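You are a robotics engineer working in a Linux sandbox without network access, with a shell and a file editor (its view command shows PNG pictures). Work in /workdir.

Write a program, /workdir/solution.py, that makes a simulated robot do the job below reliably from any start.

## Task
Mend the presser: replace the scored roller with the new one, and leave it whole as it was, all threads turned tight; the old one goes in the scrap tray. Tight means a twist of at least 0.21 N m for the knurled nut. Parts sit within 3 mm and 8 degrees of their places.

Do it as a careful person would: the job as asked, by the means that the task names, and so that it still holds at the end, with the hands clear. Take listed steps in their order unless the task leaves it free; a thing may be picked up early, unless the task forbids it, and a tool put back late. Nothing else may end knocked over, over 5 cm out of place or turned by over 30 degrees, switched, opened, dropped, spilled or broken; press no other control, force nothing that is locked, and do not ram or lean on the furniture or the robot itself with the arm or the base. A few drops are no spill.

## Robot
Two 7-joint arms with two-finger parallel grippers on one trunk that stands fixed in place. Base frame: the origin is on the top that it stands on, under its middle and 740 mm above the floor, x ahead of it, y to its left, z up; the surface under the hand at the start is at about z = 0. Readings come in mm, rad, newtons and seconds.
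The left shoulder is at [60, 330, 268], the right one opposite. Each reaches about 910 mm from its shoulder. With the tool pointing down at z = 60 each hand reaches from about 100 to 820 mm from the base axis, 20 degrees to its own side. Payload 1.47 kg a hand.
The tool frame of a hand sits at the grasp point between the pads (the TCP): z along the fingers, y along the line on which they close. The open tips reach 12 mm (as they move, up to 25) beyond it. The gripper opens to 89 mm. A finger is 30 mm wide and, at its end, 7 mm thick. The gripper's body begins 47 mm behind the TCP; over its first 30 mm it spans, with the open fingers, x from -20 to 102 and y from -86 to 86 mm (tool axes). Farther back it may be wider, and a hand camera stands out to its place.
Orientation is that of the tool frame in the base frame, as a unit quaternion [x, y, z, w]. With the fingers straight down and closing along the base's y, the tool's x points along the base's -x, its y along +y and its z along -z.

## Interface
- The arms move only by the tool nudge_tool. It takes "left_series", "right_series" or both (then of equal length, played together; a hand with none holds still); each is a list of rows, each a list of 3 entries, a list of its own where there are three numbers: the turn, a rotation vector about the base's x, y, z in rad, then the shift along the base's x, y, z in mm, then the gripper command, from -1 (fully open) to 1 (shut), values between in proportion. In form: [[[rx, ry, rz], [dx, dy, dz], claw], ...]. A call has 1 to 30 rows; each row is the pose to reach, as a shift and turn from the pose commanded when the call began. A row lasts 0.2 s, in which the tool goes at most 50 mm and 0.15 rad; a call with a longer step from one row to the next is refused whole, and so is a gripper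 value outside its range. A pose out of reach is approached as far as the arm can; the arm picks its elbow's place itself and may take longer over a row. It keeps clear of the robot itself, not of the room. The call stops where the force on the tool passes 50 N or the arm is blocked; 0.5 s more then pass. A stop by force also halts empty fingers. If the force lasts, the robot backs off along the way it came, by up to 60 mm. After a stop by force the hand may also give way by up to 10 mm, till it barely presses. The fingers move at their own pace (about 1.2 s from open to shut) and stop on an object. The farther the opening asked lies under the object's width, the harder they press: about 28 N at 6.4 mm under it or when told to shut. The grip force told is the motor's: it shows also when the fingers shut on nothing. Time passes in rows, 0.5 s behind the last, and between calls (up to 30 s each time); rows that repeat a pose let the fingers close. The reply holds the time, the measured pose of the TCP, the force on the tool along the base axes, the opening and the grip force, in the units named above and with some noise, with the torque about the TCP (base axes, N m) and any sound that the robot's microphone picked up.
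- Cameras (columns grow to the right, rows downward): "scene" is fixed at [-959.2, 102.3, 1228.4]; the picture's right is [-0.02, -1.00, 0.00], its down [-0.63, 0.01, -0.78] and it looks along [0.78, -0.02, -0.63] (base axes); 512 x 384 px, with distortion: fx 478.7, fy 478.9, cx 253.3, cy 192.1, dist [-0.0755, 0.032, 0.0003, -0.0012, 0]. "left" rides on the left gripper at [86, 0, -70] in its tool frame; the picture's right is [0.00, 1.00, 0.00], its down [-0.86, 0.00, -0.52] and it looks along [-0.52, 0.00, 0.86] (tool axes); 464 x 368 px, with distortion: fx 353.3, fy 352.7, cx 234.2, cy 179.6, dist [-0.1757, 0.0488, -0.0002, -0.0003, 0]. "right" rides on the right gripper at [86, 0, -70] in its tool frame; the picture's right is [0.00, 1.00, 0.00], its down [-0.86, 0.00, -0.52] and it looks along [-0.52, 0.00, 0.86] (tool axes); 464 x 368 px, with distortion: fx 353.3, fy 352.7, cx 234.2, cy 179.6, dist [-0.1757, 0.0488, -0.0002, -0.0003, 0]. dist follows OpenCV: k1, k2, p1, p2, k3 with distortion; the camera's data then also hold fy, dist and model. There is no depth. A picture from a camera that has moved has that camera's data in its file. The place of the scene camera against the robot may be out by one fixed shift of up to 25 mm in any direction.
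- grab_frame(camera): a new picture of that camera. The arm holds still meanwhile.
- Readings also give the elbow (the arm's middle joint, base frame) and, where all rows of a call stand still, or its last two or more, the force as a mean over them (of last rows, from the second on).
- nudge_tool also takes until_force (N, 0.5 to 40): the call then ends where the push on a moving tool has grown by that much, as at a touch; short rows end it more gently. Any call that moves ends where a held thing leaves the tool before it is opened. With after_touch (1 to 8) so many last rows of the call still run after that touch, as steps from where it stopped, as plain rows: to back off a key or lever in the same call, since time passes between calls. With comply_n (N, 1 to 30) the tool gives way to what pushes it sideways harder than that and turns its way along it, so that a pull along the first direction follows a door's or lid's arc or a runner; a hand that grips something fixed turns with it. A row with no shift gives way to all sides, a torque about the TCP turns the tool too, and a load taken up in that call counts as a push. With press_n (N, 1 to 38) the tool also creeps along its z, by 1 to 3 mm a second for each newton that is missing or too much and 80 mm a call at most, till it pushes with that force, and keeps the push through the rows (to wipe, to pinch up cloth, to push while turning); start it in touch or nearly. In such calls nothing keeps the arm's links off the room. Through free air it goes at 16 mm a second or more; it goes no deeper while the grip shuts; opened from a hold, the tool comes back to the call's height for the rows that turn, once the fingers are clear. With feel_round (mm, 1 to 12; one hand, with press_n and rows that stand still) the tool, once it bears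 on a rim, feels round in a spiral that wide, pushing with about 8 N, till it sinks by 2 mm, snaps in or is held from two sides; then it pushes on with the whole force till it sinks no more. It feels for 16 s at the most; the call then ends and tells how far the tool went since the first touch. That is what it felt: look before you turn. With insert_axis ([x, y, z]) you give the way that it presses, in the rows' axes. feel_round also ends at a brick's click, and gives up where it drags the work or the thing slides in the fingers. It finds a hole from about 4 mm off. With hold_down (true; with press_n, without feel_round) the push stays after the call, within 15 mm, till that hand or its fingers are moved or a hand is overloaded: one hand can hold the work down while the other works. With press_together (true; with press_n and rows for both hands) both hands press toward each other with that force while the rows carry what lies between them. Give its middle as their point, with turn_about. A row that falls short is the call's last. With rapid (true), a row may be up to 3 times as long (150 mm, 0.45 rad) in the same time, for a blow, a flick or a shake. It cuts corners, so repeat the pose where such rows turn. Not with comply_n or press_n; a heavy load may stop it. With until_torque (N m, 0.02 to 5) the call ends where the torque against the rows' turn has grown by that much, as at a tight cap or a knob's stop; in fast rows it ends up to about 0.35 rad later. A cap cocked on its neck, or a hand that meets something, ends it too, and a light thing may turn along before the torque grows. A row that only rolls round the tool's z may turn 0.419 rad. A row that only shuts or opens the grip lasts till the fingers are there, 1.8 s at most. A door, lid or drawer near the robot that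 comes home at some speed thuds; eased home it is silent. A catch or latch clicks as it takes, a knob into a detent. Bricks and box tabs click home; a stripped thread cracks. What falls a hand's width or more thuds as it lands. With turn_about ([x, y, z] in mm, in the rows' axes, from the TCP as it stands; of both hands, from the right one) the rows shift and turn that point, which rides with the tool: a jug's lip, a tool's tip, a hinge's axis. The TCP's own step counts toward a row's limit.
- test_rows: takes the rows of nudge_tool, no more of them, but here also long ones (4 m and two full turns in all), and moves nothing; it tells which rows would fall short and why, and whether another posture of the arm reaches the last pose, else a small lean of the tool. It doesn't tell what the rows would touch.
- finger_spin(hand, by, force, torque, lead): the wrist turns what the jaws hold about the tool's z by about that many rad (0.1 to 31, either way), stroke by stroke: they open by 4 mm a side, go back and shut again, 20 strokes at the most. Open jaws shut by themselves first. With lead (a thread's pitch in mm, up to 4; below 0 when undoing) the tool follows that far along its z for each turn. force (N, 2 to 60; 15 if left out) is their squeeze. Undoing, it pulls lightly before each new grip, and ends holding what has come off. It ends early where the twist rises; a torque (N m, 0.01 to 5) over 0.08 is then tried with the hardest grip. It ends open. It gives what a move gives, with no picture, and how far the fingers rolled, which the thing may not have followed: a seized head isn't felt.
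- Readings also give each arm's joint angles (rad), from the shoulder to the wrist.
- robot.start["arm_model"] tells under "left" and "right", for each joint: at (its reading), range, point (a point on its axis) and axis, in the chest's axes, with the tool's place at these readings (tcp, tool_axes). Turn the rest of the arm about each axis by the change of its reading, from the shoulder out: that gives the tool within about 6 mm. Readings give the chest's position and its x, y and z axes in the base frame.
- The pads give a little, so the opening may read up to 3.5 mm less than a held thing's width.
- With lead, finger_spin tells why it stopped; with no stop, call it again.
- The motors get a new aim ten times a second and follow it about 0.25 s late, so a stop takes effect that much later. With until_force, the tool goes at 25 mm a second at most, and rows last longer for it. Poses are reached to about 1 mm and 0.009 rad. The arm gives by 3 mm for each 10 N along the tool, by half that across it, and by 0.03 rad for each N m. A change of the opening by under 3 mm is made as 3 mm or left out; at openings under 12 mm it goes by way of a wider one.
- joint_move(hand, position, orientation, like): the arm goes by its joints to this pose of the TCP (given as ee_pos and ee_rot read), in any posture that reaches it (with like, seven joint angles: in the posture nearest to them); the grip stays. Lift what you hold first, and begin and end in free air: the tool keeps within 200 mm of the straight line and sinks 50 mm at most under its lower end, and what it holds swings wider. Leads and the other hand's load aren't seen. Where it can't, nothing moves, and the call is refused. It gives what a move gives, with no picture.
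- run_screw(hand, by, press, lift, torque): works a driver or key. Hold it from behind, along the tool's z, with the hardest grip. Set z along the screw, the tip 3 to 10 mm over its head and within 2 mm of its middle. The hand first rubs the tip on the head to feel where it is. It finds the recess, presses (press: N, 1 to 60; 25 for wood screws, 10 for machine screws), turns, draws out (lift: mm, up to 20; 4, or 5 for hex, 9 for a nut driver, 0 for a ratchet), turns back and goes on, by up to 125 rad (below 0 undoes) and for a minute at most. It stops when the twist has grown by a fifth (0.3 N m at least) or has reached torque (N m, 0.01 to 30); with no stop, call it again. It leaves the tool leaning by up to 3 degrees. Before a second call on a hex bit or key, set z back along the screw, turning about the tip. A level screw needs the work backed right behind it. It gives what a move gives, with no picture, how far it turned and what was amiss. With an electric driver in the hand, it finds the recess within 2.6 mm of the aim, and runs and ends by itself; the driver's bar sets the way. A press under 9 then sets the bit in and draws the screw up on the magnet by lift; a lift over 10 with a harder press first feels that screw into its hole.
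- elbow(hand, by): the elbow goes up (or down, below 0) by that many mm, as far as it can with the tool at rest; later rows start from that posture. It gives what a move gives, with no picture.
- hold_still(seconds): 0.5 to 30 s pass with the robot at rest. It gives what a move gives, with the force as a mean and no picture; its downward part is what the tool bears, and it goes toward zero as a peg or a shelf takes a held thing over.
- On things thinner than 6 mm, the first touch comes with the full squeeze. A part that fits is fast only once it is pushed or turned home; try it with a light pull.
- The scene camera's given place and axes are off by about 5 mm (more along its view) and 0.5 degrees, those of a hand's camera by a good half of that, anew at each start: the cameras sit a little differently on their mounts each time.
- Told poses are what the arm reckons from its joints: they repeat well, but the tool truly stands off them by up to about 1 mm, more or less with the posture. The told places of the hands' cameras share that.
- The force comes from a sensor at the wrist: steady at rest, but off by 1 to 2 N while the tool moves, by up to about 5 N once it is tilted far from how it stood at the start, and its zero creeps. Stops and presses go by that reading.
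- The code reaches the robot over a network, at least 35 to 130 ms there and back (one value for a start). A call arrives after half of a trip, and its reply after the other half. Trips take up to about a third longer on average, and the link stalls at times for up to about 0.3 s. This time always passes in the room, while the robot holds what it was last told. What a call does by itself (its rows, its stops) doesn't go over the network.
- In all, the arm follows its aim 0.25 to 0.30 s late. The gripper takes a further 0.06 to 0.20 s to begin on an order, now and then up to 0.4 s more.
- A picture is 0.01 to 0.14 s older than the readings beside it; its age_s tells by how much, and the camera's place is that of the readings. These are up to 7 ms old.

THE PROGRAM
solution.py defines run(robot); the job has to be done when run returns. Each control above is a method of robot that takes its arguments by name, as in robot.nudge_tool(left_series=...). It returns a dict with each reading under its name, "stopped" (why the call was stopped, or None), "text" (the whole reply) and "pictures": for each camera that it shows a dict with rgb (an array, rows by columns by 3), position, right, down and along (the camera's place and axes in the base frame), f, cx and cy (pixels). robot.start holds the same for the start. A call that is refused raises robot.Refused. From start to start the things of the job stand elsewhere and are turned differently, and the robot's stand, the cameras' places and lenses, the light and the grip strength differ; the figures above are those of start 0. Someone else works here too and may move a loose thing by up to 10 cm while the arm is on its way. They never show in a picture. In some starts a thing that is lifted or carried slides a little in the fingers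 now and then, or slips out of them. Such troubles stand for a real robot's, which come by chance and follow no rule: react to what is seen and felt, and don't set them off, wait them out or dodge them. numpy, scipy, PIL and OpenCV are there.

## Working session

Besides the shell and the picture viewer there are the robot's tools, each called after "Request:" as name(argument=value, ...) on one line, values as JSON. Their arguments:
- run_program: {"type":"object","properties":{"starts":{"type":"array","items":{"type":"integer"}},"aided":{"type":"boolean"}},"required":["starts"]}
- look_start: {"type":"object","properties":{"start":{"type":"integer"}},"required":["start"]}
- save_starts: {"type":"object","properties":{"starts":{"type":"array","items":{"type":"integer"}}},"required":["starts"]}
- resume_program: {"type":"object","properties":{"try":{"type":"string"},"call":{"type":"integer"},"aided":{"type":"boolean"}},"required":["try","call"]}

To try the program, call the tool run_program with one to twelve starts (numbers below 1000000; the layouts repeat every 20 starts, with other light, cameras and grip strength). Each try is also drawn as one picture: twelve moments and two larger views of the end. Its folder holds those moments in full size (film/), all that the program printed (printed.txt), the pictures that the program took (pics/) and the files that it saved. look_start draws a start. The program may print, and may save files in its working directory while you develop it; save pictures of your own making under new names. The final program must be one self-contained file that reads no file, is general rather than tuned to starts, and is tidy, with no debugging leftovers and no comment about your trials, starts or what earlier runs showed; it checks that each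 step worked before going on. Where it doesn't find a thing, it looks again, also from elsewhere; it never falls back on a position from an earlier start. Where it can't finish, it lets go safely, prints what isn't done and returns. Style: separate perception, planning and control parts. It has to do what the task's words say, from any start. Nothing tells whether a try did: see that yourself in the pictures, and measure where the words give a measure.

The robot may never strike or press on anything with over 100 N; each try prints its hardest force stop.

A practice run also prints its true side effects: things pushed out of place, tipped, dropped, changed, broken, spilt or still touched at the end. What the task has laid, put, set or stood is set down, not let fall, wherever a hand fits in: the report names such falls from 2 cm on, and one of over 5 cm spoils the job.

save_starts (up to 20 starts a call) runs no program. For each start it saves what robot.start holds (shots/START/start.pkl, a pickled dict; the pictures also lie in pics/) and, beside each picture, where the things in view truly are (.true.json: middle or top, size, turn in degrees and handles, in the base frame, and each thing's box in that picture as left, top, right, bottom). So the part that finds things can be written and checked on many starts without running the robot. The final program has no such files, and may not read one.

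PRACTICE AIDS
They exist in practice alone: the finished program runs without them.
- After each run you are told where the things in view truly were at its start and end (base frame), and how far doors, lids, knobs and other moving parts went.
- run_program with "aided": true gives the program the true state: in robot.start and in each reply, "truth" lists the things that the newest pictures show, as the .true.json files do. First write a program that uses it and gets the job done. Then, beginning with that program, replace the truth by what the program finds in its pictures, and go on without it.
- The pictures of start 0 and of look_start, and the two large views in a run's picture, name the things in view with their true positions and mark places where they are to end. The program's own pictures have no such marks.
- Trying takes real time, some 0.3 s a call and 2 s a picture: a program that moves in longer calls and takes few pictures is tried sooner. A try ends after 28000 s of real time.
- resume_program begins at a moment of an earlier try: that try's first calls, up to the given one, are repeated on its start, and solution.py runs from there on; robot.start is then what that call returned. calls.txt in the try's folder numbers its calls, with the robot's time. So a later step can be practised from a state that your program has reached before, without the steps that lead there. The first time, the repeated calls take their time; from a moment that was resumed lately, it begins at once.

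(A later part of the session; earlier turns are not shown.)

```bash
cd /workdir && cat src/a_head.py src/b_see.py
```

```text
"""Mend the presser: take off nut, washer and scored roller, fit the new roller and rebuild.

Lengths are in mm and angles in rad, in the base frame unless stated otherwise. A hand's
"heading" is the way its camera side faces; its "twist" is that heading measured from the
line that runs from the arm's foot to the hand.
"""
from dataclasses import dataclass, replace
from functools import cache
from heapq import heappop, heappush
from itertools import chain, groupby, product

import cv2
import numpy as np
from scipy.optimize import least_squares, minimize
from scipy.spatial.transform import Rotation


# ======================================================================================
# The things of the job
# ======================================================================================

@dataclass(frozen=True)
class Part:
    """A round part with a bore, as it stands upright."""
    name: str
    profile: tuple      # (height, radius) along its side, from the underside up
    bore: float         # radius of the hole
    seat: float         # height of its underside on the presser
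    grip: float         # height of the TCP over its underside when it is held
    opening: float      # of the jaws, to pass round it
    slant: float = 0.0  # of its axis from upright when it lies on its side; 0 if it cannot
    waist: float = 0.0  # how far from its underside the TCP takes it then

    @property
    def height(self):
        return self.profile[-1][0]

    @property
    def face(self):
        return self.profile[-1][1]

    @property
    def radius(self):
        return max(radius for _, radius in self.profile)


BOSS = 9.7                          # radius of the collar on the nut's underside
ROLLER_PROFILE = ((0, 27), (5, 29), (20, 28.8), (45, 24), (70, 17.4))
NUT = Part("knurled nut", ((0, BOSS), (3.6, 15.3), (10, 16), (18, 15.3)), 5.75, 135, 28, 54, np.pi / 2, 20)
WASHER = Part("retaining washer", ((0, 21.2), (4, 22), (8, 21.2)), 5.9, 127, 25.5, 66)
NEW_ROLLER = Part("new roller", ROLLER_PROFILE, 9.2, 56, 38, 80, 1.76, 23)
OLD_ROLLER = Part("scored roller", ROLLER_PROFILE, 9.2, 56, 51, 80, 1.76, 23)

STUD_TOP, STUD_END = 151.0, 4.1     # height and radius of the flat end of the threaded stud
THREAD_PITCH, THREAD_LENGTH = 1.5, 9.0
THREAD_MOUTH = NUT.seat + THREAD_LENGTH   # height of the nut's underside where it meets the thread
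TORQUE_AIM, TORQUE_LEAST = 0.36, 0.27   # N m; both leave a margin over what counts as tight
BEAM_TOP, BEAM_HALF_WIDTH, BEAM_BACK, BEAM_FRONT = 50.0, 25.0, -27.0, 197.0
CLAMPS, CLAMP_HALF, CLAMP_TOP = (75.0, 170.0), (13.0, 51.0), 66.0
TRAY_HALF, TRAY_RIM, TRAY_FLOOR = np.array([75.0, 65.0]), 40.0, 4.0

MIDDLE = (280.0, 60.0)              # of the ground that the arms work on
FULL_OPENING = 88.8
LYING_GRIP = 28.0                   # height of the TCP for a part that lies on its side
PALM, WRIST = 47.0, 247.0           # from the TCP back to the gripper's body and to the wrist
FOREARM = 342.0                     # from the wrist to the bend beside the elbow
TRAVEL_HEIGHT = 235.0               # of an empty hand's TCP, well over the presser
HIGH = 335.0                        # the same for ways over things of unknown height
SURVEY_HEIGHT = 420.0
REST_HEIGHT = 450.0
CAMERA_DOWN_LEAN = 0.54             # with this lean of the tool its camera looks straight down
TAKING_LEAN, RIGHTING_LEAN = -0.3, 1.15     # to take a fallen part, and then to tip it toward upright


class Trouble(Exception):
    """A step did not go as planned."""


class Blocked(Trouble):
    """An arm did not get to the end of a move."""


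class Lost(Trouble):
    """The held part is no longer between the jaws."""

    def __init__(self, part, place):
        super().__init__(f"the {part.name} slipped from the hand")
        self.part, self.place = part, place


def wrap(angle):
    return (angle + np.pi) % (2 * np.pi) - np.pi


def unit(angle):
    return np.stack([np.cos(angle), np.sin(angle)], -1)


def distance(a, b):
    return float(np.linalg.norm(np.subtract(a[:2], b[:2])))


def at(spot, z):
    return np.array([spot[0], spot[1], z], float)


def tool_axes(heading, lean=0.0):
    """Axes (as columns) of a tool that points down, leant about its closing line."""
    c, s = unit(heading)
    level = np.array([[c, s, 0], [s, -c, 0], [0, 0, -1.0]])
    return level @ Rotation.from_rotvec([0, lean, 0]).as_matrix()


@dataclass(frozen=True)
class Hold:
    """How the jaws go round a part, against the usual way, and how much that counts against it."""
    cost: float = 0.0
    narrower: float = 0.0
    higher: float = 0.0
    endwise: bool = False


@dataclass
class Pose:
    """How a part rests on a level surface: upright, upturned, or on its side with its top end toward yaw."""
    part: Part
    spot: np.ndarray    # under its middle
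    level: float = 0.0
    yaw: float | None = None
    upturned: bool = False

    @property
    def lying(self):
        return self.yaw is not None

    @property
    def fallen(self):
        return self.lying or self.upturned

    @property
    def top(self):
        return self.level + (2 * self.part.radius if self.lying else self.part.height)

    def axes(self):
        """The part's own axes as columns, the last one along its bore."""
        return Rotation.from_euler("ZY", [self.yaw, self.part.slant] if self.lying else [0, np.pi * self.upturned]).as_matrix()

    def end_for_end(self):
        return replace(self, yaw=wrap(self.yaw + np.pi)) if self.lying else replace(self, upturned=not self.upturned)

    def matches(self, other, leeway):
        """Whether another pose has the same part on the same level, the same way round and within leeway."""
        return (self.part is other.part and self.level == other.level and distance(self.spot, other.spot) < leeway
                and self.axes()[:, 2] @ other.axes()[:, 2] > 0.7)

    def surface(self):
        """Points on rings round the part's side."""
        rays = unit(np.arange(20) * np.pi / 10)
        points = np.vstack([np.insert(radius * rays, 2, height - self.part.height / 2, axis=1)
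                            for height, radius in self.part.profile]) @ self.axes().T
        return points + at(self.spot, self.level - points[:, 2].min())

    def rights_from(self, heading, lean):
        """Whether the part, taken with that heading and lean, gets a quarter turn nearer to upright at RIGHTING_LEAN."""
        if self.lying:
            return bool(np.cos(heading - self.yaw) > 0.7 and RIGHTING_LEAN - lean > self.part.slant - 0.45)
        return bool(self.upturned and RIGHTING_LEAN - lean > np.pi / 2 - 0.2)

    def holds(self):
        """The holds to choose from: a tall part may also be taken by its upper end or, lying, by both ends."""
        holds = [Hold(), Hold(15, narrower=12)]
        if self.part.height > 60:
            holds.append(Hold(50, self.part.opening - FULL_OPENING, endwise=True) if self.lying else Hold(70, 16, higher=24))
        return holds

    def grip_point(self, hold=Hold(), lean=0.0):
        """Where the TCP goes to take the part; a leant hand needs more room for its fingertips."""
        part, base = self.part, self.level + hold.higher + 10 * abs(lean)
        if self.lying:
            return at(self.spot + unit(self.yaw) * (0 if hold.endwise else part.waist - part.height / 2), base + LYING_GRIP)
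        return at(self.spot, base + part.grip - 2.5 * self.upturned)


# ======================================================================================
# Perception
# ======================================================================================

def usual_tint(tints):
    """The commonest warm, pale tint, which is the table's."""
    near = (np.abs(tints[:, 0]) < 0.25) & (np.abs(tints[:, 1] + 0.28) < 0.22)
    for _ in range(3):
        usual = np.median(tints[near], axis=0) if near.any() else np.zeros(2)
        near = np.linalg.norm(tints - usual, axis=-1) < 0.05
    return usual


class View:
    """One picture of a hand camera, with its geometry and its colours against the table's."""

    def __init__(self, picture, mount, table_tint=None):
        self.picture = picture
        self.remount(mount)
        self.lens = np.array([[picture["f"], 0, picture["cx"]], [0, picture["fy"], picture["cy"]], [0, 0, 1.0]])
        self.dist = np.array(picture["dist"], float)
        rgb = np.asarray(picture["rgb"], np.float32)
        self.sharp = np.sqrt(cv2.GaussianBlur(rgb, (0, 0), 0.7) + 6)
        self.light = np.log(cv2.GaussianBlur(rgb.mean(-1), (0, 0), 0.7) + 6)
        red, green, blue = np.log(cv2.GaussianBlur(rgb, (0, 0), 1.3) + 6).transpose(2, 0, 1)
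        tint = np.dstack([red - green, blue - (red + green) / 2])
        self.table_tint = usual_tint(tint[self.light > 4]) if table_tint is None else table_tint
        self.redness, self.blueness = cv2.split((tint - self.table_tint).astype(np.float32))
        table = (np.hypot(self.redness, self.blueness) < 0.05) & (self.light > 3.7)
        self.bare = cv2.medianBlur(table.astype(np.uint8), 5).astype(np.float32)
        self.shade = np.median(self.light[table] if table.any() else self.light) - self.light

    def remount(self, mount):
        told = np.array([self.picture[name] for name in ("right", "down", "along")], float)
        self.position = np.array(self.picture["position"], float) + mount[:3] @ told
        self.axes = Rotation.from_rotvec(mount[3:]).as_matrix() @ told

    def project(self, points):
        local = (points - self.position) @ self.axes.T
        flat = np.clip(local[..., :2] / np.maximum(local[..., 2:], 1), -1.3, 1.3)
        x, y, (k1, k2, p1, p2, k3) = flat[..., 0], flat[..., 1], self.dist
        r = x * x + y * y
        gain = 1 + r * (k1 + r * (k2 + r * k3))
        bent = np.stack([x * gain + 2 * p1 * x * y + p2 * (r + 2 * x * x),
                         y * gain + 2 * p2 * x * y + p1 * (r + 2 * y * y)], -1)
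        return bent * self.lens[[0, 1], [0, 1]] + self.lens[:2, 2]

    def hit(self, pixels, z):
        """Where the rays through the pixels meet the level z."""
        flat = cv2.undistortPoints(np.array(pixels, float).reshape(-1, 1, 2), self.lens, self.dist)
        rays = np.insert(flat.reshape(-1, 2), 2, 1, axis=1) @ self.axes
        return (self.position + rays * (z - self.position[2]) / rays[:, 2:])[:, :2]

    def sample(self, layer, points, outside=0.0):
        """A layer of the picture at a two-dimensional array of points in space."""
        pixels = self.project(points).astype(np.float32)
        return cv2.remap(layer, pixels[..., 0], pixels[..., 1], cv2.INTER_LINEAR, borderValue=[outside] * 3)

    def covers(self, points):
        return self.sample(np.ones_like(self.light), points) > 0.99

    def bare_behind(self, points):
        return self.sample(self.bare, points) > 0.5


def level_grid(centre, z, reach, step):
    """Points of a square at height z; columns run along x and rows along y."""
    steps = np.arange(-int(reach / step), int(reach / step) + 1) * step
    x, y = np.meshgrid(centre[0] + steps, centre[1] + steps)
    return np.dstack([x, y, np.full_like(x, z)])


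def correlate(image, kernel):
    return cv2.filter2D(image.astype(np.float32), -1, kernel.astype(np.float32), borderType=cv2.BORDER_CONSTANT)


def ring_mean(image, inner, outer, step):
    """For each point of a level grid, the mean of image over a ring round it."""
    radii = np.linalg.norm(level_grid((0, 0), 0, outer, step), axis=-1)
    ring = (radii >= inner) & (radii <= outer)
    return correlate(image, ring / ring.sum())


def box_mean(image, yaw, along, across, step):
    """For each point of a level grid, the mean of image over a turned rectangle beside it."""
    grid = level_grid((0, 0), 0, np.hypot(np.abs(along).max(), np.abs(across).max()), step)[..., :2]
    a, b = grid @ unit(yaw), grid @ unit(yaw + np.pi / 2)
    box = (a >= along[0]) & (a <= along[1]) & (b >= across[0]) & (b <= across[1])
    return correlate(image, box / box.sum())


def ramp(value, low, high):
    return np.clip((value - low) / (high - low), 0, 1)


def peak(score):
    return np.unravel_index(score.argmax(), score.shape)


def agreed(views, layer_of, grid):
    """Mean of a layer over the views that cover each point; heights other than the grid's blur."""
    total = sum(view.sample(layer_of(view).astype(np.float32), grid) for view in views)
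    return total / np.maximum(sum(view.covers(grid).astype(float) for view in views), 1)


def find_presser(views, centre=MIDDLE, step=5.0):
    """The axle's place and the beam's direction: a blue bar with a dark roller and a nut on its end."""
    def layer(z, layer_of):
        return agreed(views, layer_of, level_grid(centre, z, 450, step))

    blue = layer(BEAM_TOP, lambda view: view.blueness > 0.6)
    bare = layer(BEAM_TOP, lambda view: view.bare)
    nut = ring_mean(layer(NUT.seat + NUT.height, lambda view: (view.blueness < -0.15) | (view.light > 5.3)), 0, 14, step)
    roller = ring_mean(layer(85, lambda view: (1 - view.bare) * (view.blueness < 0.6)), 0, 22, step)
    best = (0.0, None, None)
    for yaw in np.radians(np.arange(0, 360, 5)):
        bar = box_mean(blue, yaw, (30, BEAM_FRONT), (-20, 20), step)
        flanks = sum(box_mean(bare, yaw, (-20, BEAM_FRONT), side, step) for side in ((-70, -35), (35, 70))) / 2
        score = bar * flanks * nut * roller
        if score.max() > best[0]:
            best = (score.max(), level_grid(centre, 0, 450, step)[peak(score)][:2], yaw)
    return best[1:] if best[0] > 0.04 else None


def find_tray(views, centre=(280, 200), reach=500, step=3.0):
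    """The tray's middle and turn: a red rectangle of its size with no table showing in it."""
    grid = level_grid(centre, 0.75 * TRAY_RIM, reach, step)
    red = agreed(views, lambda view: (view.redness > 0.3) & (view.blueness > -0.6), grid)
    bare = agreed(views, lambda view: view.bare, grid)
    best = (0.0, None, None)
    for yaw in np.radians(np.arange(0, 180, 5)):
        score = box_mean(red - bare, yaw, TRAY_HALF[0] * np.array([-1, 1]), TRAY_HALF[1] * np.array([-1, 1]), step)
        if score.max() > best[0]:
            best = (score.max(), grid[peak(score)][:2], yaw)
    return best[1:] if best[0] > 0.35 else None


def roundness(image, radius, step):
    """For each point of a level grid, how much of a circle of that radius round it is an edge, from 0.1 up."""
    gx, gy = (cv2.Sobel(image, cv2.CV_32F, 1 - k, k) / (8 * step) for k in (0, 1))
    weight = 1 / ((gx * gx + gy * gy).sum(-1) + 0.25 ** 2)
    grid = level_grid((0, 0), 0, radius + 2 * step, step)
    band = np.maximum(0, 1 - np.abs(np.linalg.norm(grid, axis=-1) - radius) / (1.2 * step))
    double = 2 * np.arctan2(grid[..., 1], grid[..., 0])
    along = (correlate((gx * gx - gy * gy).sum(-1) * weight, band * np.cos(double))
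             + correlate(2 * (gx * gy).sum(-1) * weight, band * np.sin(double)))
    return np.maximum(along / band.sum(), 0) + 0.1


def find_face(view, part, z, near, reach, allowed=None):
    """The likeliest allowed place of a part's top face at height z within reach of near, with its score."""
    step = 1.0 if reach > 20 else 0.5
    grid = level_grid(near, z, reach + part.face + 4, step)
    image = view.sample(view.sharp, grid)

    def face_mean(layer):
        return ring_mean(view.sample(layer, grid), part.bore + 2, part.face - 2, step)

    rims = [roundness(image, radius, step) for radius in [part.face] + [BOSS] * (part is NUT)]
    shape = roundness(image, part.bore, step) * np.max(rims, axis=0)
    blueness, light, shade = face_mean(view.blueness), face_mean(view.light), face_mean(view.shade)
    depth = light - ring_mean(view.sample(view.light, grid), 0, part.bore - 1.5, step)
    glare = ramp(light, 5.2, 5.4)
    if part is NUT:
        colour = np.maximum(ramp(-blueness, 0.1, 0.3) * ramp(-face_mean(view.redness), -0.6, -0.4), glare)
    elif part is WASHER:
        colour = ramp(blueness, 0.05, 0.12) * ramp(-blueness, -0.6, -0.45) * ramp(light, 3.4, 3.8)
    elif part is NEW_ROLLER:
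        colour = ramp(blueness, -0.03, 0.02) * ramp(-blueness, -0.4, -0.3) * ramp(depth, 0.15, 0.5) * ramp(-shade, -0.35, -0.15)
    else:
        colour = ramp(shade, 0.2, 0.4) * ramp(blueness, 0.0, 0.05)
    score = np.sqrt(shape) * colour * (np.linalg.norm(grid[..., :2] - near[:2], axis=-1) <= reach)
    score *= ring_mean(view.covers(grid), 0, part.bore + 3, step) > 0.99
    if allowed:
        score *= allowed(grid)
    return grid[peak(score)][:2], float(score.max())


def fit_rims(view, centre, z, rims, windows=(2.2, 1.4, 1.2)):
    """Fits concentric edges on the level z; gives their middle, their radii and the share that fitted.

    A rim is (radius, sign): the sign is 1 where it is darker inside, -1 where lighter, else 0.
    """
    rays = unit(np.arange(120) * 2 * np.pi / 120)
    terms = np.vstack([np.c_[rays, np.tile(which, (len(rays), 1))] for which in np.eye(len(rims))])
    circles = np.r_[centre[:2], [radius for radius, _ in rims]]
    signs = terms[:, 2:] @ [sign for _, sign in rims]
    for window in windows:
        offsets = np.arange(-window, window + 0.01, 0.1)
        radii = (terms[:, 2:] @ circles[2:])[:, None] + offsets
        points = np.insert(circles[:2] + terms[:, None, :2] * radii[..., None], 2, z, axis=-1)
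        change = np.gradient(cv2.blur(view.sample(view.sharp, points), (5, 3)), axis=1) * 10
        slope = np.linalg.norm(change, axis=-1) * (change.sum(-1) * signs[:, None] >= 0)
        crest = np.maximum(slope - 0.5 * slope.max(1, keepdims=True), 0) + 1e-9
        shifts = crest @ offsets / crest.sum(1)
        weights = (ramp(slope.max(1), 0.2, 1.0) * view.covers(points).all(1)
                   * (np.abs(offsets[slope.argmax(1)]) < window - 0.15))
        update = np.zeros_like(circles)
        for tolerance in (1.5, 0.8, 0.5, 0.4, 0.4):
            trust = weights / (1 + ((shifts - terms @ update) / tolerance) ** 2) ** 2
            update = np.linalg.solve(terms.T * trust @ terms + 0.2 * np.eye(len(circles)), terms.T * trust @ shifts)
        circles += update
    return circles[:2], circles[2:], float(trust.mean())


def fit_face(view, part, z, centre):
    """The middle of a top face taken to lie at z, the height that its size speaks for, and the share that fitted."""
    centre, (bore, face), share = fit_rims(view, centre, z, [(part.bore, 1), (part.face, 0)])
    middle, _, bore_share = fit_rims(view, centre, z, [(bore, 1)], (1.0, 1.0))
    if bore_share > 0.7 and distance(middle, centre) < 0.8 and part.radius < 25:
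        centre = middle
    return centre, view.position[2] - (view.position[2] - z) * part.face / face, share


def likeness(view, part):
    """How much each pixel has the colour of a part's side."""
    if part is NUT:
        layer = ramp(-view.blueness, 0.05, 0.25) * ramp(-view.redness, -0.6, -0.4)
    elif part is NEW_ROLLER:
        layer = ramp(view.blueness - view.redness, 0.04, 0.11) * ramp(-view.blueness, -0.3, -0.2) * ramp(-view.shade, -0.7, -0.4)
    else:
        layer = ramp(view.blueness - view.redness, 0.04, 0.11) * ramp(-view.blueness, -0.6, -0.45) * ramp(view.shade, 0.3, 0.6)
    return layer.astype(np.float32)


def outline_match(view, layer, pose):
    """How much a layer falls off across the outline of a part in that pose, and the share of it that is in view."""
    corners = cv2.convexHull(view.project(pose.surface()).astype(np.float32))[:, 0]
    corners = np.vstack([corners, corners[:1]])
    run = np.r_[0, np.cumsum(np.linalg.norm(np.diff(corners, axis=0), axis=-1))]
    outline = np.stack([np.interp(np.arange(60) * run[-1] / 60, run, corners[:, k]) for k in (0, 1)], -1)
    pixels = outline.mean(0) + (outline - outline.mean(0)) * np.array([0.6, 0.8, 0.93, 1.07, 1.2])[:, None, None]
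    values = cv2.remap(layer, *cv2.split(pixels.astype(np.float32)), cv2.INTER_LINEAR).mean(1)
    return float(values @ [0.25, 0.35, 0.4, -0.55, -0.45]), ((outline > 0) & (outline < layer.shape[::-1])).all(-1).mean()


def find_lying(view, part, level, near, reach, allowed):
    """The likeliest pose of a part that lies on its side within reach of near, with its score."""
    layer, step = likeness(view, part), part.radius / 10
    grid = level_grid(near, level + part.radius, reach + 3 * part.radius, step)
    seen, outer = view.sample(layer, grid), np.hypot(part.radius, part.height / 2) + 4
    blobs = ((ring_mean(seen, 0, 0.7 * min(part.radius, part.height / 2), step) - ring_mean(seen, outer, outer + 12, step))
             * ring_mean(view.sample(view.bare, grid) + (view.sample(view.redness, grid) > 0.5), outer, outer + 12, step)
             * allowed(grid) * (np.linalg.norm(grid[..., :2] - near[:2], axis=-1) <= reach))
    if blobs.max() < 0.1:
        return None, 0.0

    def pose(unknown):
        return Pose(part, unknown[:2], level, wrap(unknown[2] / part.radius))

    guesses = [np.r_[grid[peak(blobs)][:2], part.radius * k * np.pi / 4] for k in range(8)]
    fit = min((minimize(lambda unknown: -outline_match(view, layer, pose(unknown))[0], guess, method="Nelder-Mead",
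                        options=dict(initial_simplex=guess + step * np.eye(4, 3) * [2, 2, 4], xatol=0.3, fatol=0.003))
               for guess in guesses), key=lambda fit: fit.fun)
    return pose(fit.x), -fit.fun


def find_upright(view, part, near, reach, surfaces):
    """The pose of a part that stands within reach of near on one of the surfaces, or None."""
    (spot, score), level = max(((find_face(view, part, level + part.height, near, reach, allowed), level)
                                for level, allowed in surfaces), key=lambda found: found[0][1])
    note("    face", part.name, spot, level, score)
    return Pose(part, fit_face(view, part, level + part.height, spot)[0], level) if score > 0.65 else None


def find_loose(view, part, surfaces):
    """The likeliest pose of a part in a picture from high above, with a score of 1 where there is no doubt."""
    pose = find_upright(view, part, view.position, 400, surfaces)
    if pose or not part.slant:
        return pose, float(pose is not None)
    return max((find_lying(view, part, level, view.position, 400, allowed) for level, allowed in surfaces),
               key=lambda found: found[1])


def other_way_round(view, pose):
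    """Whether a close picture shows the nut's boss at the end where that pose has its plain face, or the reverse."""
    middle, axes = at(pose.spot, (pose.level + pose.top) / 2), pose.axes()
    reach, facing = np.linalg.norm(view.position - middle), (view.position - middle) @ axes[:, 2]
    if reach > 210 or abs(facing) < 0.5 * reach:
        return False
    end = view.sample(view.sharp, middle + level_grid((0, 0), np.sign(facing) * NUT.height / 2, 26, 0.5) @ axes.T)
    boss, face = ((roundness(end, NUT.bore, 0.5) * roundness(end, radius, 0.5)).max() for radius in (BOSS, NUT.face))
    note("    boss", boss, face, reach, facing / reach) if pose.fallen or boss > 0.3 else None
    return max(boss, face) > 0.4 and (boss > 0.55 * face) == (facing > 0)


def find_again(view, pose, surfaces):
    """Where a part is now that was seen in that pose, or None; the place of a lying one is only confirmed."""
    if pose.lying:
        match, share = outline_match(view, likeness(view, pose.part), pose)
        note("    confirm", match, share)
        found = pose if match >= 0.35 * share else None
    else:
        found = find_upright(view, pose.part, pose.spot, 130, surfaces)
        found = found and replace(found, upturned=pose.upturned)
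    return found.end_for_end() if found and found.part is NUT and other_way_round(view, found) else found


def find_stud(view, near, reach):
    """The middle of the stud's end as it shows inside the seated nut, or None."""
    centre, score = find_face(view, NUT, NUT.seat + NUT.height, near, reach)
    if score < 0.6:
        return None
    centre = fit_rims(view, centre, NUT.seat + NUT.height, [(NUT.bore, 1), (NUT.face, 0)])[0]
    middle, _, share = fit_rims(view, centre, STUD_TOP, [(STUD_END, -1)], (1.2, 0.9, 0.9))
    return middle if share > 0.4 else centre


def topmost_part(view, axle, beam_angle):
    """The uppermost part on the axle, or None where the axle is bare."""
    for part, lift in ((NUT, 0), (NUT, THREAD_LENGTH / 2), (NUT, THREAD_LENGTH), (WASHER, 0)):
        if find_face(view, part, part.seat + part.height + lift, axle, 3)[1] > 0.5:
            return part
    beam = level_grid(axle, BEAM_TOP, 60, 2.0)
    along, across = ((beam[..., :2] - axle) @ unit(beam_angle + turn) for turn in (0, np.pi / 2))
    passing = beam + (view.position - beam) * 20 / (view.position[2] - BEAM_TOP)
    behind_roller = ((along > BEAM_BACK + 2) & (np.abs(across) < BEAM_HALF_WIDTH - 2) & (np.hypot(along, across) > 23)
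                     & (np.linalg.norm(passing[..., :2] - axle, axis=-1) < NEW_ROLLER.radius - 3))
    note("   top", behind_roller.sum(), (view.sample(view.blueness, beam)[behind_roller] > 0.6).mean(), np.median(view.sample(view.shade, beam)[behind_roller]))
    if (view.sample(view.blueness, beam)[behind_roller] > 0.6).mean() > 0.25:
        return None
    return OLD_ROLLER if np.median(view.sample(view.shade, beam)[behind_roller]) > 0.6 else NEW_ROLLER


def tray_holds_roller(view, tray):
    """Whether something dark and of a roller's size shows inside the tray."""
    centre, yaw = tray
    grid = level_grid(centre, 0.75 * TRAY_RIM, 100, 2.0)
    inside = (np.abs((grid[..., :2] - centre) @ unit(np.array([yaw, yaw + np.pi / 2])).T) < TRAY_HALF - 5).all(-1)
    dark = (view.sample(view.redness, grid) < 0.12) & (view.sample(view.shade, grid) > 0.6)
    note("   dark", (dark & inside).sum() * 4)
    return (dark & inside).sum() * 2.0 ** 2 > 1600


def calibrate(views, pixels, axle):
    """The axle's place and the camera's true mounting, from views of the nut from all round."""
    def errors(unknown):
        misses = []
        for view, pixel in zip(views, pixels):
            view.remount(unknown[2:])
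            misses.append(view.project(at(unknown, STUD_TOP)) - pixel)
        return np.r_[np.hstack(misses) / 0.4, unknown[2:] / np.repeat([3.0, 0.005], 3)]

    fit = least_squares(errors, np.r_[axle, np.zeros(6)], loss="soft_l1", x_scale=np.repeat([1, 1, 0.003], [2, 3, 3]))
    return fit.x[:2], fit.x[2:]
```

```bash
cd /workdir && cat src/c_plan.py
```

```text
# ======================================================================================
# Planning
# ======================================================================================

@dataclass
class Block:
    """An upright obstacle: a rectangle with rounded corners, from the table up to top."""
    centre: np.ndarray
    half: tuple
    yaw: float
    rounding: float
    top: float

    def level_gap(self, points):
        """Level distance of each point from the block's ground plan, below zero inside it."""
        offset = points[..., :2] - self.centre
        local = np.abs(offset @ unit(np.array([self.yaw, self.yaw + np.pi / 2])).T) - self.half
        return np.linalg.norm(np.maximum(local, 0), axis=-1) + np.minimum(local.max(-1), 0) - self.rounding

    def gap(self, points):
        return np.maximum(self.level_gap(points), points[..., 2] - self.top)


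def post(centre, radius, top):
    return Block(np.array(centre[:2], float), (0, 0), 0.0, radius, top)


def level_gap(blocks, points):
    return np.min([block.level_gap(points) for block in blocks], axis=0)


MAP_STEP = 5.0
UNKNOWN_TOP, WALL_TOP = 280.0, 400.0    # how high things on ground not seen to be bare may be: as a rule, and at most
WAY_MARGIN = 16.0
ARM_FEET = [post((60, 330), 65, 400), post((60, -330), 65, 400)]
MAST, MAST_FOOT, MAST_CLAMP = post((0, 0), 25, 700), post((0, 0), 47, 50), Block(np.array([-18.0, 0]), (92, 30), 0.0, 0, 108)
FOREARM_RADIUS = 48.0
ELBOW_BEND = 2.9                        # an arm that is asked to fold further swings its elbow aside
# Balls round the forearm: how far from the wrist, toward the elbow joint, along that joint and along the wrist joint.
FOREARM_BALLS = np.array([(back, 0, side * by_elbow, side * by_wrist) for side in (-1, 1) for back, by_elbow, by_wrist in
                          ((0, 0, 45), (70, 0, 45), (140, 0, 0), (220, 25, 0), (310, 55, 0))]
                         + [(FOREARM, 1, side * 90, 0) for side in (-1, 1)])
LEANS = (0.0, -0.17, 0.17, -0.3, 0.35, -0.45, 0.5)
STANCE_TWISTS = np.radians(np.arange(-150, 151, 15))


def hand_outline(opening):
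    """Points on fingertips, links, body, camera and wrist, in the tool frame."""
    half = opening / 2
    layers = [(-15, 15, half - 9, half + 8, 22, 6), (-15, 15, half, half + 28, -12, 7), (-20, 20, 0, half + 42, -30, 15),
              (-20, 102, 0, 45, -PALM, 15), (-42, 115, 0, 50, -77, 20)]
    hand = [(x, side * y, z) for x0, x1, y0, y1, z, step in layers for side in (-1, 1)
            for x in np.linspace(x0, x1, int((x1 - x0) / 15) + 2) for y in np.linspace(y0, y1, int((y1 - y0) / step) + 2)]
    wrist = [(*(48 * unit(k * np.pi / 4)), -z) for k in range(8) for z in np.arange(110, WRIST + 60, 32)]
    return np.array(hand + wrist)


def placed(outline, poses):
    """The points of an outline, given in the tool frame, at each of the poses."""
    return np.array([outline @ axes.T + point for point, axes in poses])


class Scene:
    """What has been seen: where the things are and where the table is bare."""

    def __init__(self):
        self.axle = self.beam_angle = self.tray = None
        self.axle_bare = False
        self.loose = {}                 # the poses of the parts that are off the presser
        self.last_seen = {}
        self.grid = level_grid(MIDDLE, 0, 700, MAP_STEP)
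        self.free = np.zeros(self.grid.shape[:2], bool)
        self.distances = np.full(self.grid.shape[:2], np.inf)

    def map_ground(self, views):
        """Leaves as unknown only the ground that was never seen to be bare or to be under a known thing."""
        self.free |= np.any([view.bare_behind(self.grid) for view in views], axis=0)
        self.free |= level_gap(self.fixtures() + self.loose_blocks(), self.grid) < 20
        unknown = cv2.morphologyEx((~self.free).astype(np.uint8), cv2.MORPH_OPEN, np.ones((5, 5)))
        self.distances = MAP_STEP * (cv2.distanceTransform(1 - unknown, cv2.DIST_L2, 5) - cv2.distanceTransform(unknown, cv2.DIST_L2, 5))

    def room(self, points):
        """Level distance of each point from unknown ground, below zero over it."""
        cells = np.clip(np.rint((points[..., :2] - self.grid[0, 0, :2]) / MAP_STEP), 0, len(self.grid) - 1).astype(int)
        return self.distances[cells[..., 1], cells[..., 0]]

    def presser(self):
        """The beam, its clamps and the axle with what is on it."""
        along = unit(self.beam_angle)
        beam = Block(self.axle + along * (BEAM_BACK + BEAM_FRONT) / 2, ((BEAM_FRONT - BEAM_BACK) / 2, BEAM_HALF_WIDTH),
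                     self.beam_angle, 0, BEAM_TOP)
        clamps = [Block(self.axle + along * way, CLAMP_HALF, self.beam_angle, 0, CLAMP_TOP) for way in CLAMPS]
        stack = [(10, STUD_TOP)] if self.axle_bare else [(OLD_ROLLER.radius, 105), (WASHER.radius, NUT.seat + NUT.height)]
        return [beam] + clamps + [post(self.axle, radius, top) for radius, top in stack]

    def tray_blocks(self):
        """The tray's floor and its four walls."""
        centre, yaw = self.tray
        walls = [Block(centre + TRAY_HALF[k % 2] * unit(yaw + k * np.pi / 2), (0, TRAY_HALF[1 - k % 2]),
                       yaw + k * np.pi / 2, 4, TRAY_RIM) for k in range(4)]
        return [Block(centre, tuple(TRAY_HALF), yaw, 0, TRAY_FLOOR)] + walls

    def fixtures(self):
        return ARM_FEET + [MAST, MAST_FOOT, MAST_CLAMP] + self.presser() + self.tray_blocks()

    def loose_blocks(self, without=None):
        return [post(pose.spot, pose.part.radius + pose.lying * pose.part.height / 4, pose.top)
                for pose in self.loose.values() if pose.part is not without]

    def surfaces(self):
        """The levels that a part may rest on, each with a test of whether points lie over it."""
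        beam, floor, axle = self.presser()[0], self.tray_blocks()[0], post(self.axle, OLD_ROLLER.radius, STUD_TOP)
        solids = ARM_FEET + [MAST_FOOT, beam, floor]
        return [(0.0, lambda points: (level_gap(solids, points) > 0) & (self.room(points) > 0)),
                (TRAY_FLOOR, lambda points: floor.level_gap(points) < 0),
                (BEAM_TOP, lambda points: (beam.level_gap(points) < 0) & (axle.level_gap(points) > 0))]

    def skyline(self, points):
        """Height of what stands near each point; a loose part counts wherever someone may have pushed it."""
        tops = [block.top * (block.level_gap(points) < 20) for block in self.fixtures() if block.top < HIGH]
        tops += [block.top * (block.level_gap(points) < 100) for block in self.loose_blocks()]
        return np.max(tops + [UNKNOWN_TOP * (self.room(points) < 12)], axis=0)

    def raise_way(self, arm, poses, floor):
        """Sets the poses of a way just high enough, and not under floor, for arm and load to clear all below them."""
        hands, level = placed(arm.outline, poses), poses[0][0][2]
        needed = np.maximum(np.minimum(level + (self.skyline(hands) + WAY_MARGIN - hands[..., 2]).max(1), HIGH), floor)
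        order = np.arange(len(poses))
        heights = np.maximum((needed - 35 * np.maximum(np.abs(order[:, None] - order) - 1, 0)).max(1), level - 35 * order)
        return [(at(point, z), axes) for (point, axes), z in zip(poses, heights)]

    def way(self, arm, spot, twist, lean, floor=0.0):
        """Poses to over a spot, just high enough for the things on the way and, with an empty hand, down to travel height."""
        level = [(arm.aim, arm.axes)] + arm.arc(at(spot, arm.aim[2]), twist, lean)
        if not arm.held:
            floor = np.linspace(max(arm.aim[2], TRAVEL_HEIGHT), TRAVEL_HEIGHT, len(level))
        way = self.raise_way(arm, level, floor)
        way = arm.line(way[0][0]) + way[1:]
        return way if arm.held else way + arm.line(at(spot, TRAVEL_HEIGHT), start=way[-1])

    def doubtful(self, arm, poses):
        """For each pose, whether the hand is close to something that may stand on unknown ground."""
        hands = placed(arm.outline, poses)
        return ((self.room(hands) < 12) & (hands[..., 2] < WALL_TOP)).any(1)

    def crowding(self, arm, poses):
        """By how much the forearm lacks room, also from the upper arm: at the worst place on a way, plus at its end."""
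        postures = np.array(list(arm.chain.follow(np.array(arm.read("joint angles")), poses)))
        balls = np.array([arm.chain.forearm(angles) for angles in postures])
        tops = np.where(FOREARM_BALLS[:, 0] > FOREARM / 2, WALL_TOP, UNKNOWN_TOP)
        gaps = [np.hypot(np.maximum(0, self.room(balls)), np.maximum(0, balls[..., 2] - tops))]
        gaps += [block.gap(balls) for block in self.presser()]
        lack = np.maximum(0, FOREARM_RADIUS + 15 - np.min(gaps, axis=(0, 2)))
        lack += 300 * np.maximum(0, postures[:, 3] - ELBOW_BEND)
        return lack.max() + lack[-1]


def best_first(costs, surcharge):
    """The choices in the order of cost plus surcharge; the surcharge, never negative, is reckoned only where it matters."""
    queue = sorted((cost, k, False, choice) for k, (choice, cost) in enumerate(costs.items()))
    while queue:
        cost, k, final, choice = heappop(queue)
        if final:
            yield choice
        else:
            heappush(queue, (cost + surcharge(*choice), k, True, choice))


def stretch_cost(arm, spot):
    """Low where an arm works at ease; close to its foot the elbow swings far out behind."""
    radius = distance(spot, arm.base)
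    return 2.0 * max(0, 245 - radius) + 0.02 * abs(radius - 380) + 0.5 * max(0, radius - 620)


def stance_costs(scene, arm, part, point, twists, lean, opening):
    """For each twist, how cramped the arm is round a part with its TCP at point; infinite where it does not fit."""
    tools = [tool_axes(arm.azimuth(point) + twist, lean) for twist in twists]
    hands = placed(hand_outline(opening), product([point], tools))
    known = np.min([block.gap(hands) for block in scene.fixtures() + scene.loose_blocks(part)], axis=(0, 2))
    room = scene.room(hands).min(-1)
    gaps = np.minimum(known, room)
    shoulder = np.linalg.norm(hands[..., :2] - arm.base * [1, -1], axis=-1).min(-1)
    stretch = np.array([stretch_cost(arm, point - WRIST * tool[:, 2]) for tool in tools])
    costs = (np.maximum(0, 25 - gaps) + 15 * np.maximum(0, 3 - gaps) + np.maximum(0, 20 - room)
             + 0.5 * np.maximum(0, 160 - shoulder) + 3 * np.abs(twists) + stretch)
    return np.where((gaps > (-8 if lean < RIGHTING_LEAN else 12)) & (stretch < 40) & (np.abs(twists) < 2.7), costs, np.inf)


@dataclass(frozen=True)
class Stance:
    """A way to take a part: with which arm, how turned and leant, and by what hold."""
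    arm: "Arm"
    twist: float
    lean: float
    hold: Hold

    def point(self, pose):
        return pose.grip_point(self.hold, self.lean)

    def likeness(self, other, spot):
        """From 0 for stances whose jaws close along different lines at that spot to 1 for the same stance."""
        turn = self.arm.azimuth(spot) + self.twist - other.arm.azimuth(spot) - other.twist
        same_side = self.arm is other.arm and np.cos(turn) > 0
        return (abs(np.sin(turn)) < 0.4) * (2 + same_side + (self.lean == other.lean) + (self.hold == other.hold)) / 5


def rank_stances(scene, arms, pose):
    """Ways to take a part in that pose, each with its cost."""
    costs, part = {}, pose.part
    for arm, lean, hold in product(arms, LEANS, pose.holds()):
        point = pose.grip_point(hold, lean)
        azimuth = arm.azimuth(point)
        twists = wrap(pose.yaw - azimuth + (np.arange(2) + hold.endwise / 2) * np.pi) if pose.lying else STANCE_TWISTS
        for twist, cost in zip(twists, stance_costs(scene, arm, part, point, twists, lean, part.opening - hold.narrower)):
            if cost < np.inf:
                manner = 40 * abs(lean - TAKING_LEAN) - 45 if pose.rights_from(azimuth + twist, lean) else 100 * abs(lean)
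                costs[Stance(arm, twist, lean, hold)] = cost + manner + hold.cost
    return costs


def rank_parking(scene, arm, taker, lean):
    """Costs of laying the held part, with that lean, on bare spots where taker gets it, by (spot, twist, lean).

    A fallen part that is laid as it is needs room for the hand that is to stand it up.
    """
    part, spots = arm.held, level_grid(scene.axle, 0, 360, 30.0).reshape(-1, 3)[:, :2]
    room, gaps = scene.room(spots), level_gap(scene.fixtures(), spots)
    cramp = np.maximum(0, 200 - level_gap(ARM_FEET, spots)) + np.maximum(0, 130 - MAST.level_gap(spots))
    length = np.linalg.norm(spots - arm.aim[:2], axis=-1) + np.linalg.norm(spots - scene.axle, axis=-1)
    spot_costs = 0.15 * np.maximum(0, 130 - room) + 0.2 * np.maximum(0, 80 - gaps) + 0.3 * cramp + 0.05 * length
    bare = (room > 65) & (gaps > 45) & (level_gap(scene.loose_blocks(part) + ARM_FEET, spots) > part.radius + 35)
    twists, costs = np.radians(np.arange(-120, 121, 30)), {}
    for k in sorted(np.flatnonzero(bare), key=lambda k: spot_costs[k]):
        spot = tuple(spots[k])
        if len(costs) < 200 and stretch_cost(taker, spot) < 10:
            stances = stance_costs(scene, arm, part, at(spot, arm.hang_at(lean)), twists, lean, arm.release_opening)
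            if arm.load_fallen and lean < RIGHTING_LEAN:
                stances += 150 + stance_costs(scene, arm, part, at(spot, LYING_GRIP), wrap(twists + arm.load_yaw),
                                              TAKING_LEAN, part.opening)
            costs |= {(spot, twist, lean): spot_costs[k] + cost + 2 * abs(twist - arm.twist)
                      for twist, cost in zip(twists, stances) if cost < np.inf}
    return costs


def longest_run(values, allowed):
    """First and last value of the longest unbroken run of allowed ones."""
    runs = [[value for value, _ in run] for ok, run in groupby(zip(values, allowed), lambda pair: pair[1]) if ok]
    run = max(runs, key=len, default=[0.0])
    return run[0], run[-1]


class HoleSearch:
    """Keeps the odds of where a bore lies against its pin while tries come down beside it."""

    def __init__(self, play, spread):
        steps = np.arange(-5, 5.1, 0.2)
        self.grid = np.stack(np.meshgrid(steps, steps), -1)
        self.odds = (1 + (self.grid ** 2).sum(-1) / (2 * spread ** 2)) ** -2
        self.play = play

    def missed(self, offset):
        self.odds *= np.where(np.linalg.norm(self.grid - offset, axis=-1) < self.play, 0.15, 1)

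    def best(self):
        chance = cv2.GaussianBlur(self.odds, (0, 0), 2.5 * self.play)
        return self.grid[np.unravel_index(chance.argmax(), chance.shape)]
```

```bash
cd /workdir && cat src/d_arm.py
```

```text
# ======================================================================================
# Control: one arm
# ======================================================================================

class Chain:
    """The joints of one arm, used to name a posture and to foresee where the forearm will be."""

    def __init__(self, start, side):
        model, chest = start["arm_model"][side], np.array(start["chest position"])
        self.readings, self.axes, self.limits = np.array(model["at"]), np.array(model["axis"]), np.array(model["range"]).T
        self.points, self.tcp = np.array(model["point"]) + chest, np.array(model["tcp"]) + chest
        self.tool = np.array(model["tool_axes"]).T

    def forward(self, angles):
        """A point on each joint's axis, those axes, the TCP and the tool's axes."""
        turn, shift, joints = np.eye(3), np.zeros(3), []
        turns = Rotation.from_rotvec(self.axes * (angles - self.readings)[:, None]).as_matrix()
        for axis, point, joint in zip(self.axes, self.points, turns):
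            joints.append((turn @ point + shift, turn @ axis))
            shift, turn = shift + turn @ (point - joint @ point), turn @ joint
        return *np.swapaxes(joints, 0, 1), turn @ self.tcp + shift, turn @ self.tool

    def error(self, angles, point, axes):
        tcp, tool = self.forward(angles)[2:]
        return np.r_[(point - tcp) / 300, Rotation.from_matrix(axes @ tool.T).as_rotvec()]

    def upright_posture(self, point, azimuth):
        """Joint angles for a tool that points down, with the elbow straight above the arm."""
        fit = least_squares(lambda free: self.error(np.insert(free, 2, 0), point, tool_axes(azimuth)),
                            [self.axes[0, 2] * azimuth, -0.3, 2, 0, 1.3, 0])
        return np.insert(fit.x, 2, 0)

    def follow(self, angles, poses):
        """The joint angles at each of the poses, for an arm that turns its joints as little as it can."""
        for pose in poses:
            free = np.ones(len(angles), bool)
            for _ in range(2):
                points, axes, tcp, _ = self.forward(angles)
                rates = np.vstack([np.cross(axes, tcp - points).T / 300, axes.T]) * free
                wanted = angles + rates.T @ np.linalg.solve(rates @ rates.T + 1e-3 * np.eye(6), self.error(angles, *pose))
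                angles = np.clip(wanted, *self.limits)
                free = angles == wanted
            yield angles

    def forearm(self, angles):
        """Middles of the balls that enclose the forearm, in the order of FOREARM_BALLS."""
        points, axes = self.forward(angles)[:2]
        back = axes[4] * np.sign(axes[4] @ (points[3] - points[5]))
        return points[5] + FOREARM_BALLS @ [back, points[3] - points[5] - FOREARM * back, axes[3], axes[5]]


def blend(start, end, count):
    """That many poses in even steps from one pose, which is left out, to another."""
    (p0, a0), (p1, a1) = start, end
    turn = Rotation.from_matrix(a1 @ a0.T).as_rotvec()
    return [(p0 + (p1 - p0) * k, Rotation.from_rotvec(turn * k).as_matrix() @ a0) for k in np.arange(1, count + 1) / count]


def way_passed(poses, point, axes):
    """The way through the poses in fine steps, as far as the one that lies nearest to a measured pose."""
    way = poses[:1] + [pose for start, end in zip(poses, poses[1:]) for pose in blend(start, end, 20)]
    return way[:1 + np.argmin([np.sum((p - point) ** 2) + 2000 * np.sum((a - axes) ** 2) for p, a in way])]


class Arm:
    """Moves one hand, keeping track of the pose that it was last told."""

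    def __init__(self, robot, side):
        self.robot, self.side = robot, side
        self.chain = Chain(robot.start, side)
        self.base = self.chain.points[0, :2]
        self.rest_point = at(self.base + [175, 70 * np.sign(self.base[1])], REST_HEIGHT)
        self.mount = np.zeros(6)        # shift and turn of the camera against its told place
        self.axle = None                # where this arm's own readings put the axle
        self.twists = (0.0, 0.0)        # between which it can work at the axle
        self.table_tint = None
        self.claw, self.held, self.held_width = -1.0, None, 0.0
        self.load = np.zeros((0, 3))    # points on the held part, in the tool frame
        self.load_yaw = None            # from the heading to one that suits righting the part, if it was taken fallen
        self.load_rights = False
        self.offset = np.zeros(3)       # of the held part's axis from the TCP, in the tool frame
        self.adopt(robot.start)

    def read(self, name):
        return self.reply[f"{self.side}_{name}"]

    @property
    def tcp(self):
        return np.array(self.read("ee_pos"), float)

    @property
    def tool(self):
        return Rotation.from_quat(self.read("ee_rot")).as_matrix()

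    @property
    def heading(self):
        return np.arctan2(self.axes[0, 1], -self.axes[1, 1])

    @property
    def twist(self):
        return wrap(self.heading - self.azimuth(self.aim))

    @property
    def lean(self):
        return np.arcsin(self.axes[2, 0])

    @property
    def mid_twist(self):
        return sum(self.twists) / 2

    @property
    def stroke(self):
        return self.twists[1] - self.twists[0]

    @property
    def climb(self):
        """How far the nut travels along its thread in one stroke."""
        return self.stroke * THREAD_PITCH / (2 * np.pi)

    @property
    def hang(self):
        return self.hang_at(self.lean)

    @property
    def underside(self):
        return self.tcp[2] - self.hang

    @property
    def resting(self):
        return np.linalg.norm(self.aim - self.rest_point) < 10

    @property
    def outline(self):
        """Points on the hand and on its load, also as that would hang after sliding down in the fingers."""
        hand = hand_outline(self.read("grip_width"))
        return np.vstack([hand, self.load, self.load - self.held.height / 3 * self.axes[2]]) if self.held else hand

    @property
    def over_stud(self):
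        """Height of the TCP at which the held part is clear of the stud even if it has slid down."""
        return STUD_TOP + self.hang + self.held.height / 3 + 4

    @property
    def load_fallen(self):
        return self.load_yaw is not None

    @property
    def release_opening(self):
        return min(FULL_OPENING, max(self.held.opening, self.held_width + 18))

    @property
    def has_slid(self):
        return self.read("grip_width") < self.held_width - 2.5

    @property
    def holds_well(self):
        return abs(self.lean) < 0.1 and not self.load_fallen and self.hang < self.held.grip + 8

    def hang_at(self, lean):
        """How far the held part reaches below the TCP when the hand has that lean."""
        return -(self.load @ tool_axes(0, lean)[2]).min()

    def azimuth(self, point):
        return np.arctan2(point[1] - self.base[1], point[0] - self.base[0])

    def adopt(self, reply):
        """Takes the measured pose as the commanded one, as the robot does after a stop."""
        self.reply = reply
        self.aim, self.axes = self.tcp, self.tool

    def rows(self, poses):
        return {f"{self.side}_series": [
            [Rotation.from_matrix(axes @ self.axes.T).as_rotvec().tolist(), (point - self.aim).tolist(), self.claw]
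            for point, axes in poses]}

    def play(self, poses, **options):
        """Runs through the poses; tells whether a guard among the options ended the move."""
        for first in range(0, len(poses), 30):
            batch = poses[first:first + 30]
            self.reply = self.robot.nudge_tool(**self.rows(batch), **options)
            stopped, short = self.reply["stopped"] or "", "out of reach" in self.reply["text"]
            passed = way_passed([(self.aim, self.axes)] + batch, self.tcp, self.tool) if stopped else []
            if short or "measured one" in stopped or "feel_round" in options:
                self.adopt(self.reply)
            elif stopped:
                self.aim, self.axes = passed[-1]
            else:
                self.aim, self.axes = batch[-1]
            if "press_n" in options:
                self.aim = at(self.aim, self.tcp[2])
            self.check_hold()
            if "asked" in stopped or stopped and "feel_round" in options:
                return True
            if "blocked" in stopped:
                self.back_off(passed[::-7][:9])
            if stopped or short and np.linalg.norm(self.aim - batch[-1][0]) > 3:
                raise Blocked(f"the {self.side} arm stopped: {stopped or 'out of reach'}")
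        return False

    def back_off(self, poses):
        """Frees a blocked arm: goes back through the poses and sets the elbow upright."""
        self.robot.nudge_tool(**self.rows(blend((self.aim, self.axes), poses[0], 3) + poses[1:]))
        self.adopt(self.robot.elbow(hand=self.side, by=200))

    def check_hold(self):
        if self.held and (self.read("grip_width") < 18 or "left the tool" in (self.reply["stopped"] or "")):
            part, self.held = self.held, None
            raise Lost(part, self.tcp[:2])

    def line(self, point, step=35.0, start=None):
        origin, axes = start or (self.aim, self.axes)
        count = max(1, int(np.ceil(np.linalg.norm(point - origin) / step)))
        return [(origin + (point - origin) * k / count, axes) for k in range(1, count + 1)]

    def arc(self, point, twist=0.0, lean=0.0, coarse=1):
        """Poses on a way round the arm's foot, so that the hand never cuts across it."""
        old = np.array([distance(self.aim, self.base), self.azimuth(self.aim), self.aim[2], self.twist, self.lean])
        new = np.array([distance(point, self.base), self.azimuth(point), point[2], twist, lean])
        out, around, up, twisting, leaning = new - old
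        count = int(np.ceil(max(0.1, np.linalg.norm([out, around * max(old[0], new[0]), up]) / 32,
                                np.hypot(around + twisting, leaning) / 0.13) / coarse))
        return [(at(self.base + r * unit(a), z), tool_axes(a + t, l))
                for r, a, z, t, l in np.linspace(old, new, count + 1)[1:]]

    def slide(self, point, step=35.0, **options):
        return self.play(self.line(point, step), **options)

    def rise(self, z, step=25.0):
        if self.aim[2] < z - 1:
            self.slide(at(self.aim, z), step)

    def lower(self, z, force=5.0, step=4.0):
        """Goes straight down to z; tells whether something was touched on the way."""
        return self.slide(at(self.aim, z), step, until_force=force)

    def glide(self, poses, gently=False):
        askew = Rotation.from_matrix(poses[0][1] @ self.axes.T).magnitude()
        poses = blend((self.aim, self.axes), poses[0], 1 + int(askew / 0.14)) + poses[1:]
        if self.play(poses, **({"until_force": 10} if gently else {})):
            raise Blocked(f"the {self.side} hand met something on its way")
        self.aim = self.aim + 0.15 * (self.tcp - self.aim)     # in free air a lasting difference is drift

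    def swing(self, point, twist=0.0, lean=0.0):
        self.glide(self.arc(point, twist, lean))

    def roll(self, angle, climb=0.0, step=0.3, **options):
        """Turns about the upright axis of what the jaws hold, rising by climb on the way."""
        pivot, count = self.aim + self.axes @ self.offset, int(np.ceil(abs(angle) / step))
        turns = [(tool_axes(self.heading + angle * k), k) for k in np.arange(1, count + 1) / count]
        return self.play([(pivot - axes @ self.offset + [0, 0, climb * k], axes) for axes, k in turns], **options)

    def can_play(self, poses):
        some = [poses[k] for k in np.linspace(0, len(poses) - 1, min(len(poses), 30)).round().astype(int)]
        return "every row is in reach" in self.robot.test_rows(**self.rows(some))["text"]

    def reaches(self, point, twist, lean=0.0, leeway=0.0):
        """Whether the hand gets to point by a swing at travel height and a way straight down, with leeway round both."""
        poses = self.arc(at(point, TRAVEL_HEIGHT), twist, lean, coarse=4)
        top, axes = poses[-1]
        descent = np.vstack([[top] * 3, np.linspace(top, point, 12), [point] * 3])
        return self.can_play(poses + [(stop + at(leeway * unit(k * np.pi / 2), 0), axes) for k, stop in enumerate(descent)])

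    def get_clear(self, z=TRAVEL_HEIGHT):
        """Rises to z, stepping aside where the robot's own body is in the way, and brings a strayed elbow upright."""
        for _ in range(4):
            try:
                self.rise(z)
                break
            except Blocked:
                aside = np.subtract(MIDDLE, self.aim[:2])
                self.slide(self.aim + at(25 * aside / np.linalg.norm(aside), 0), 5, until_force=8)
        else:
            self.unwind(self.rest_point)
        shoulder = self.read("joint angles")
        if abs(np.sin(shoulder[1]) * np.sin(shoulder[2])) > 0.35:
            self.reply = self.robot.elbow(hand=self.side, by=200)
            note("  elbow", self.side, shoulder, self.read("joint angles"), self.tcp - self.aim)

    def unwind(self, point):
        """Goes to point by the joints, with the elbow upright and the wrist in mid-range."""
        azimuth = self.azimuth(point)
        self.reply = self.robot.joint_move(
            hand=self.side, position=point.tolist(),
            orientation=Rotation.from_matrix(tool_axes(azimuth)).as_quat().tolist(),
            like=self.chain.upright_posture(point, azimuth).tolist())
        if self.reply["stopped"]:
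            self.adopt(self.reply)
            self.check_hold()
            raise Blocked(f"the {self.side} arm stopped: {self.reply['stopped']}")
        self.aim, self.axes = point, tool_axes(azimuth)
        self.check_hold()

    def rest(self):
        """Goes high up beside the trunk, out of the other arm's way."""
        if not self.resting:
            try:
                self.get_clear(HIGH)
                self.swing(at(self.base + 260 * unit(self.azimuth(self.aim)), REST_HEIGHT))
                self.swing(self.rest_point)
            except Blocked:
                self.unwind(self.rest_point)

    def open(self, width):
        self.held, self.offset = None, np.zeros(3)
        self.claw = max(-1.0, 1 - 2 * width / FULL_OPENING)
        self.play([(self.aim, self.axes)])

    def grasp(self, pose, hold=Hold()):
        """Shuts the jaws on a part in that pose; tells whether they stopped at its width."""
        part, self.claw = pose.part, 1.0
        least, most = (part.height - 5, part.height + 9) if hold.endwise else (2 * part.face - 6, 2 * part.radius + 1.5)
        self.play([(self.aim, self.axes)] * 3)
        note("  grasp", part.name, self.read("grip_width")) if hold != Hold() or pose.lying or not least < self.read("grip_width") < most else None
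        if least < self.read("grip_width") < most:
            self.held, self.held_width = part, self.read("grip_width")
            self.load = (pose.surface() - self.tcp) @ tool_axes(self.heading, self.lean)
            self.load_yaw = pose.yaw - self.heading if pose.lying else 0.0 if pose.upturned else None
            self.load_rights = pose.rights_from(self.heading, self.lean)
            self.offset = np.array([(pose.spot - self.tcp[:2]) @ unit(self.heading), 0, 0])
        return self.held is part

    def look(self):
        self.reply = self.robot.hold_still(seconds=0.5)
        self.check_hold()
        picture = self.robot.grab_frame(camera=self.side)["pictures"][self.side]
        view = View(picture, self.mount, self.table_tint)
        self.table_tint = view.table_tint
        return view
```

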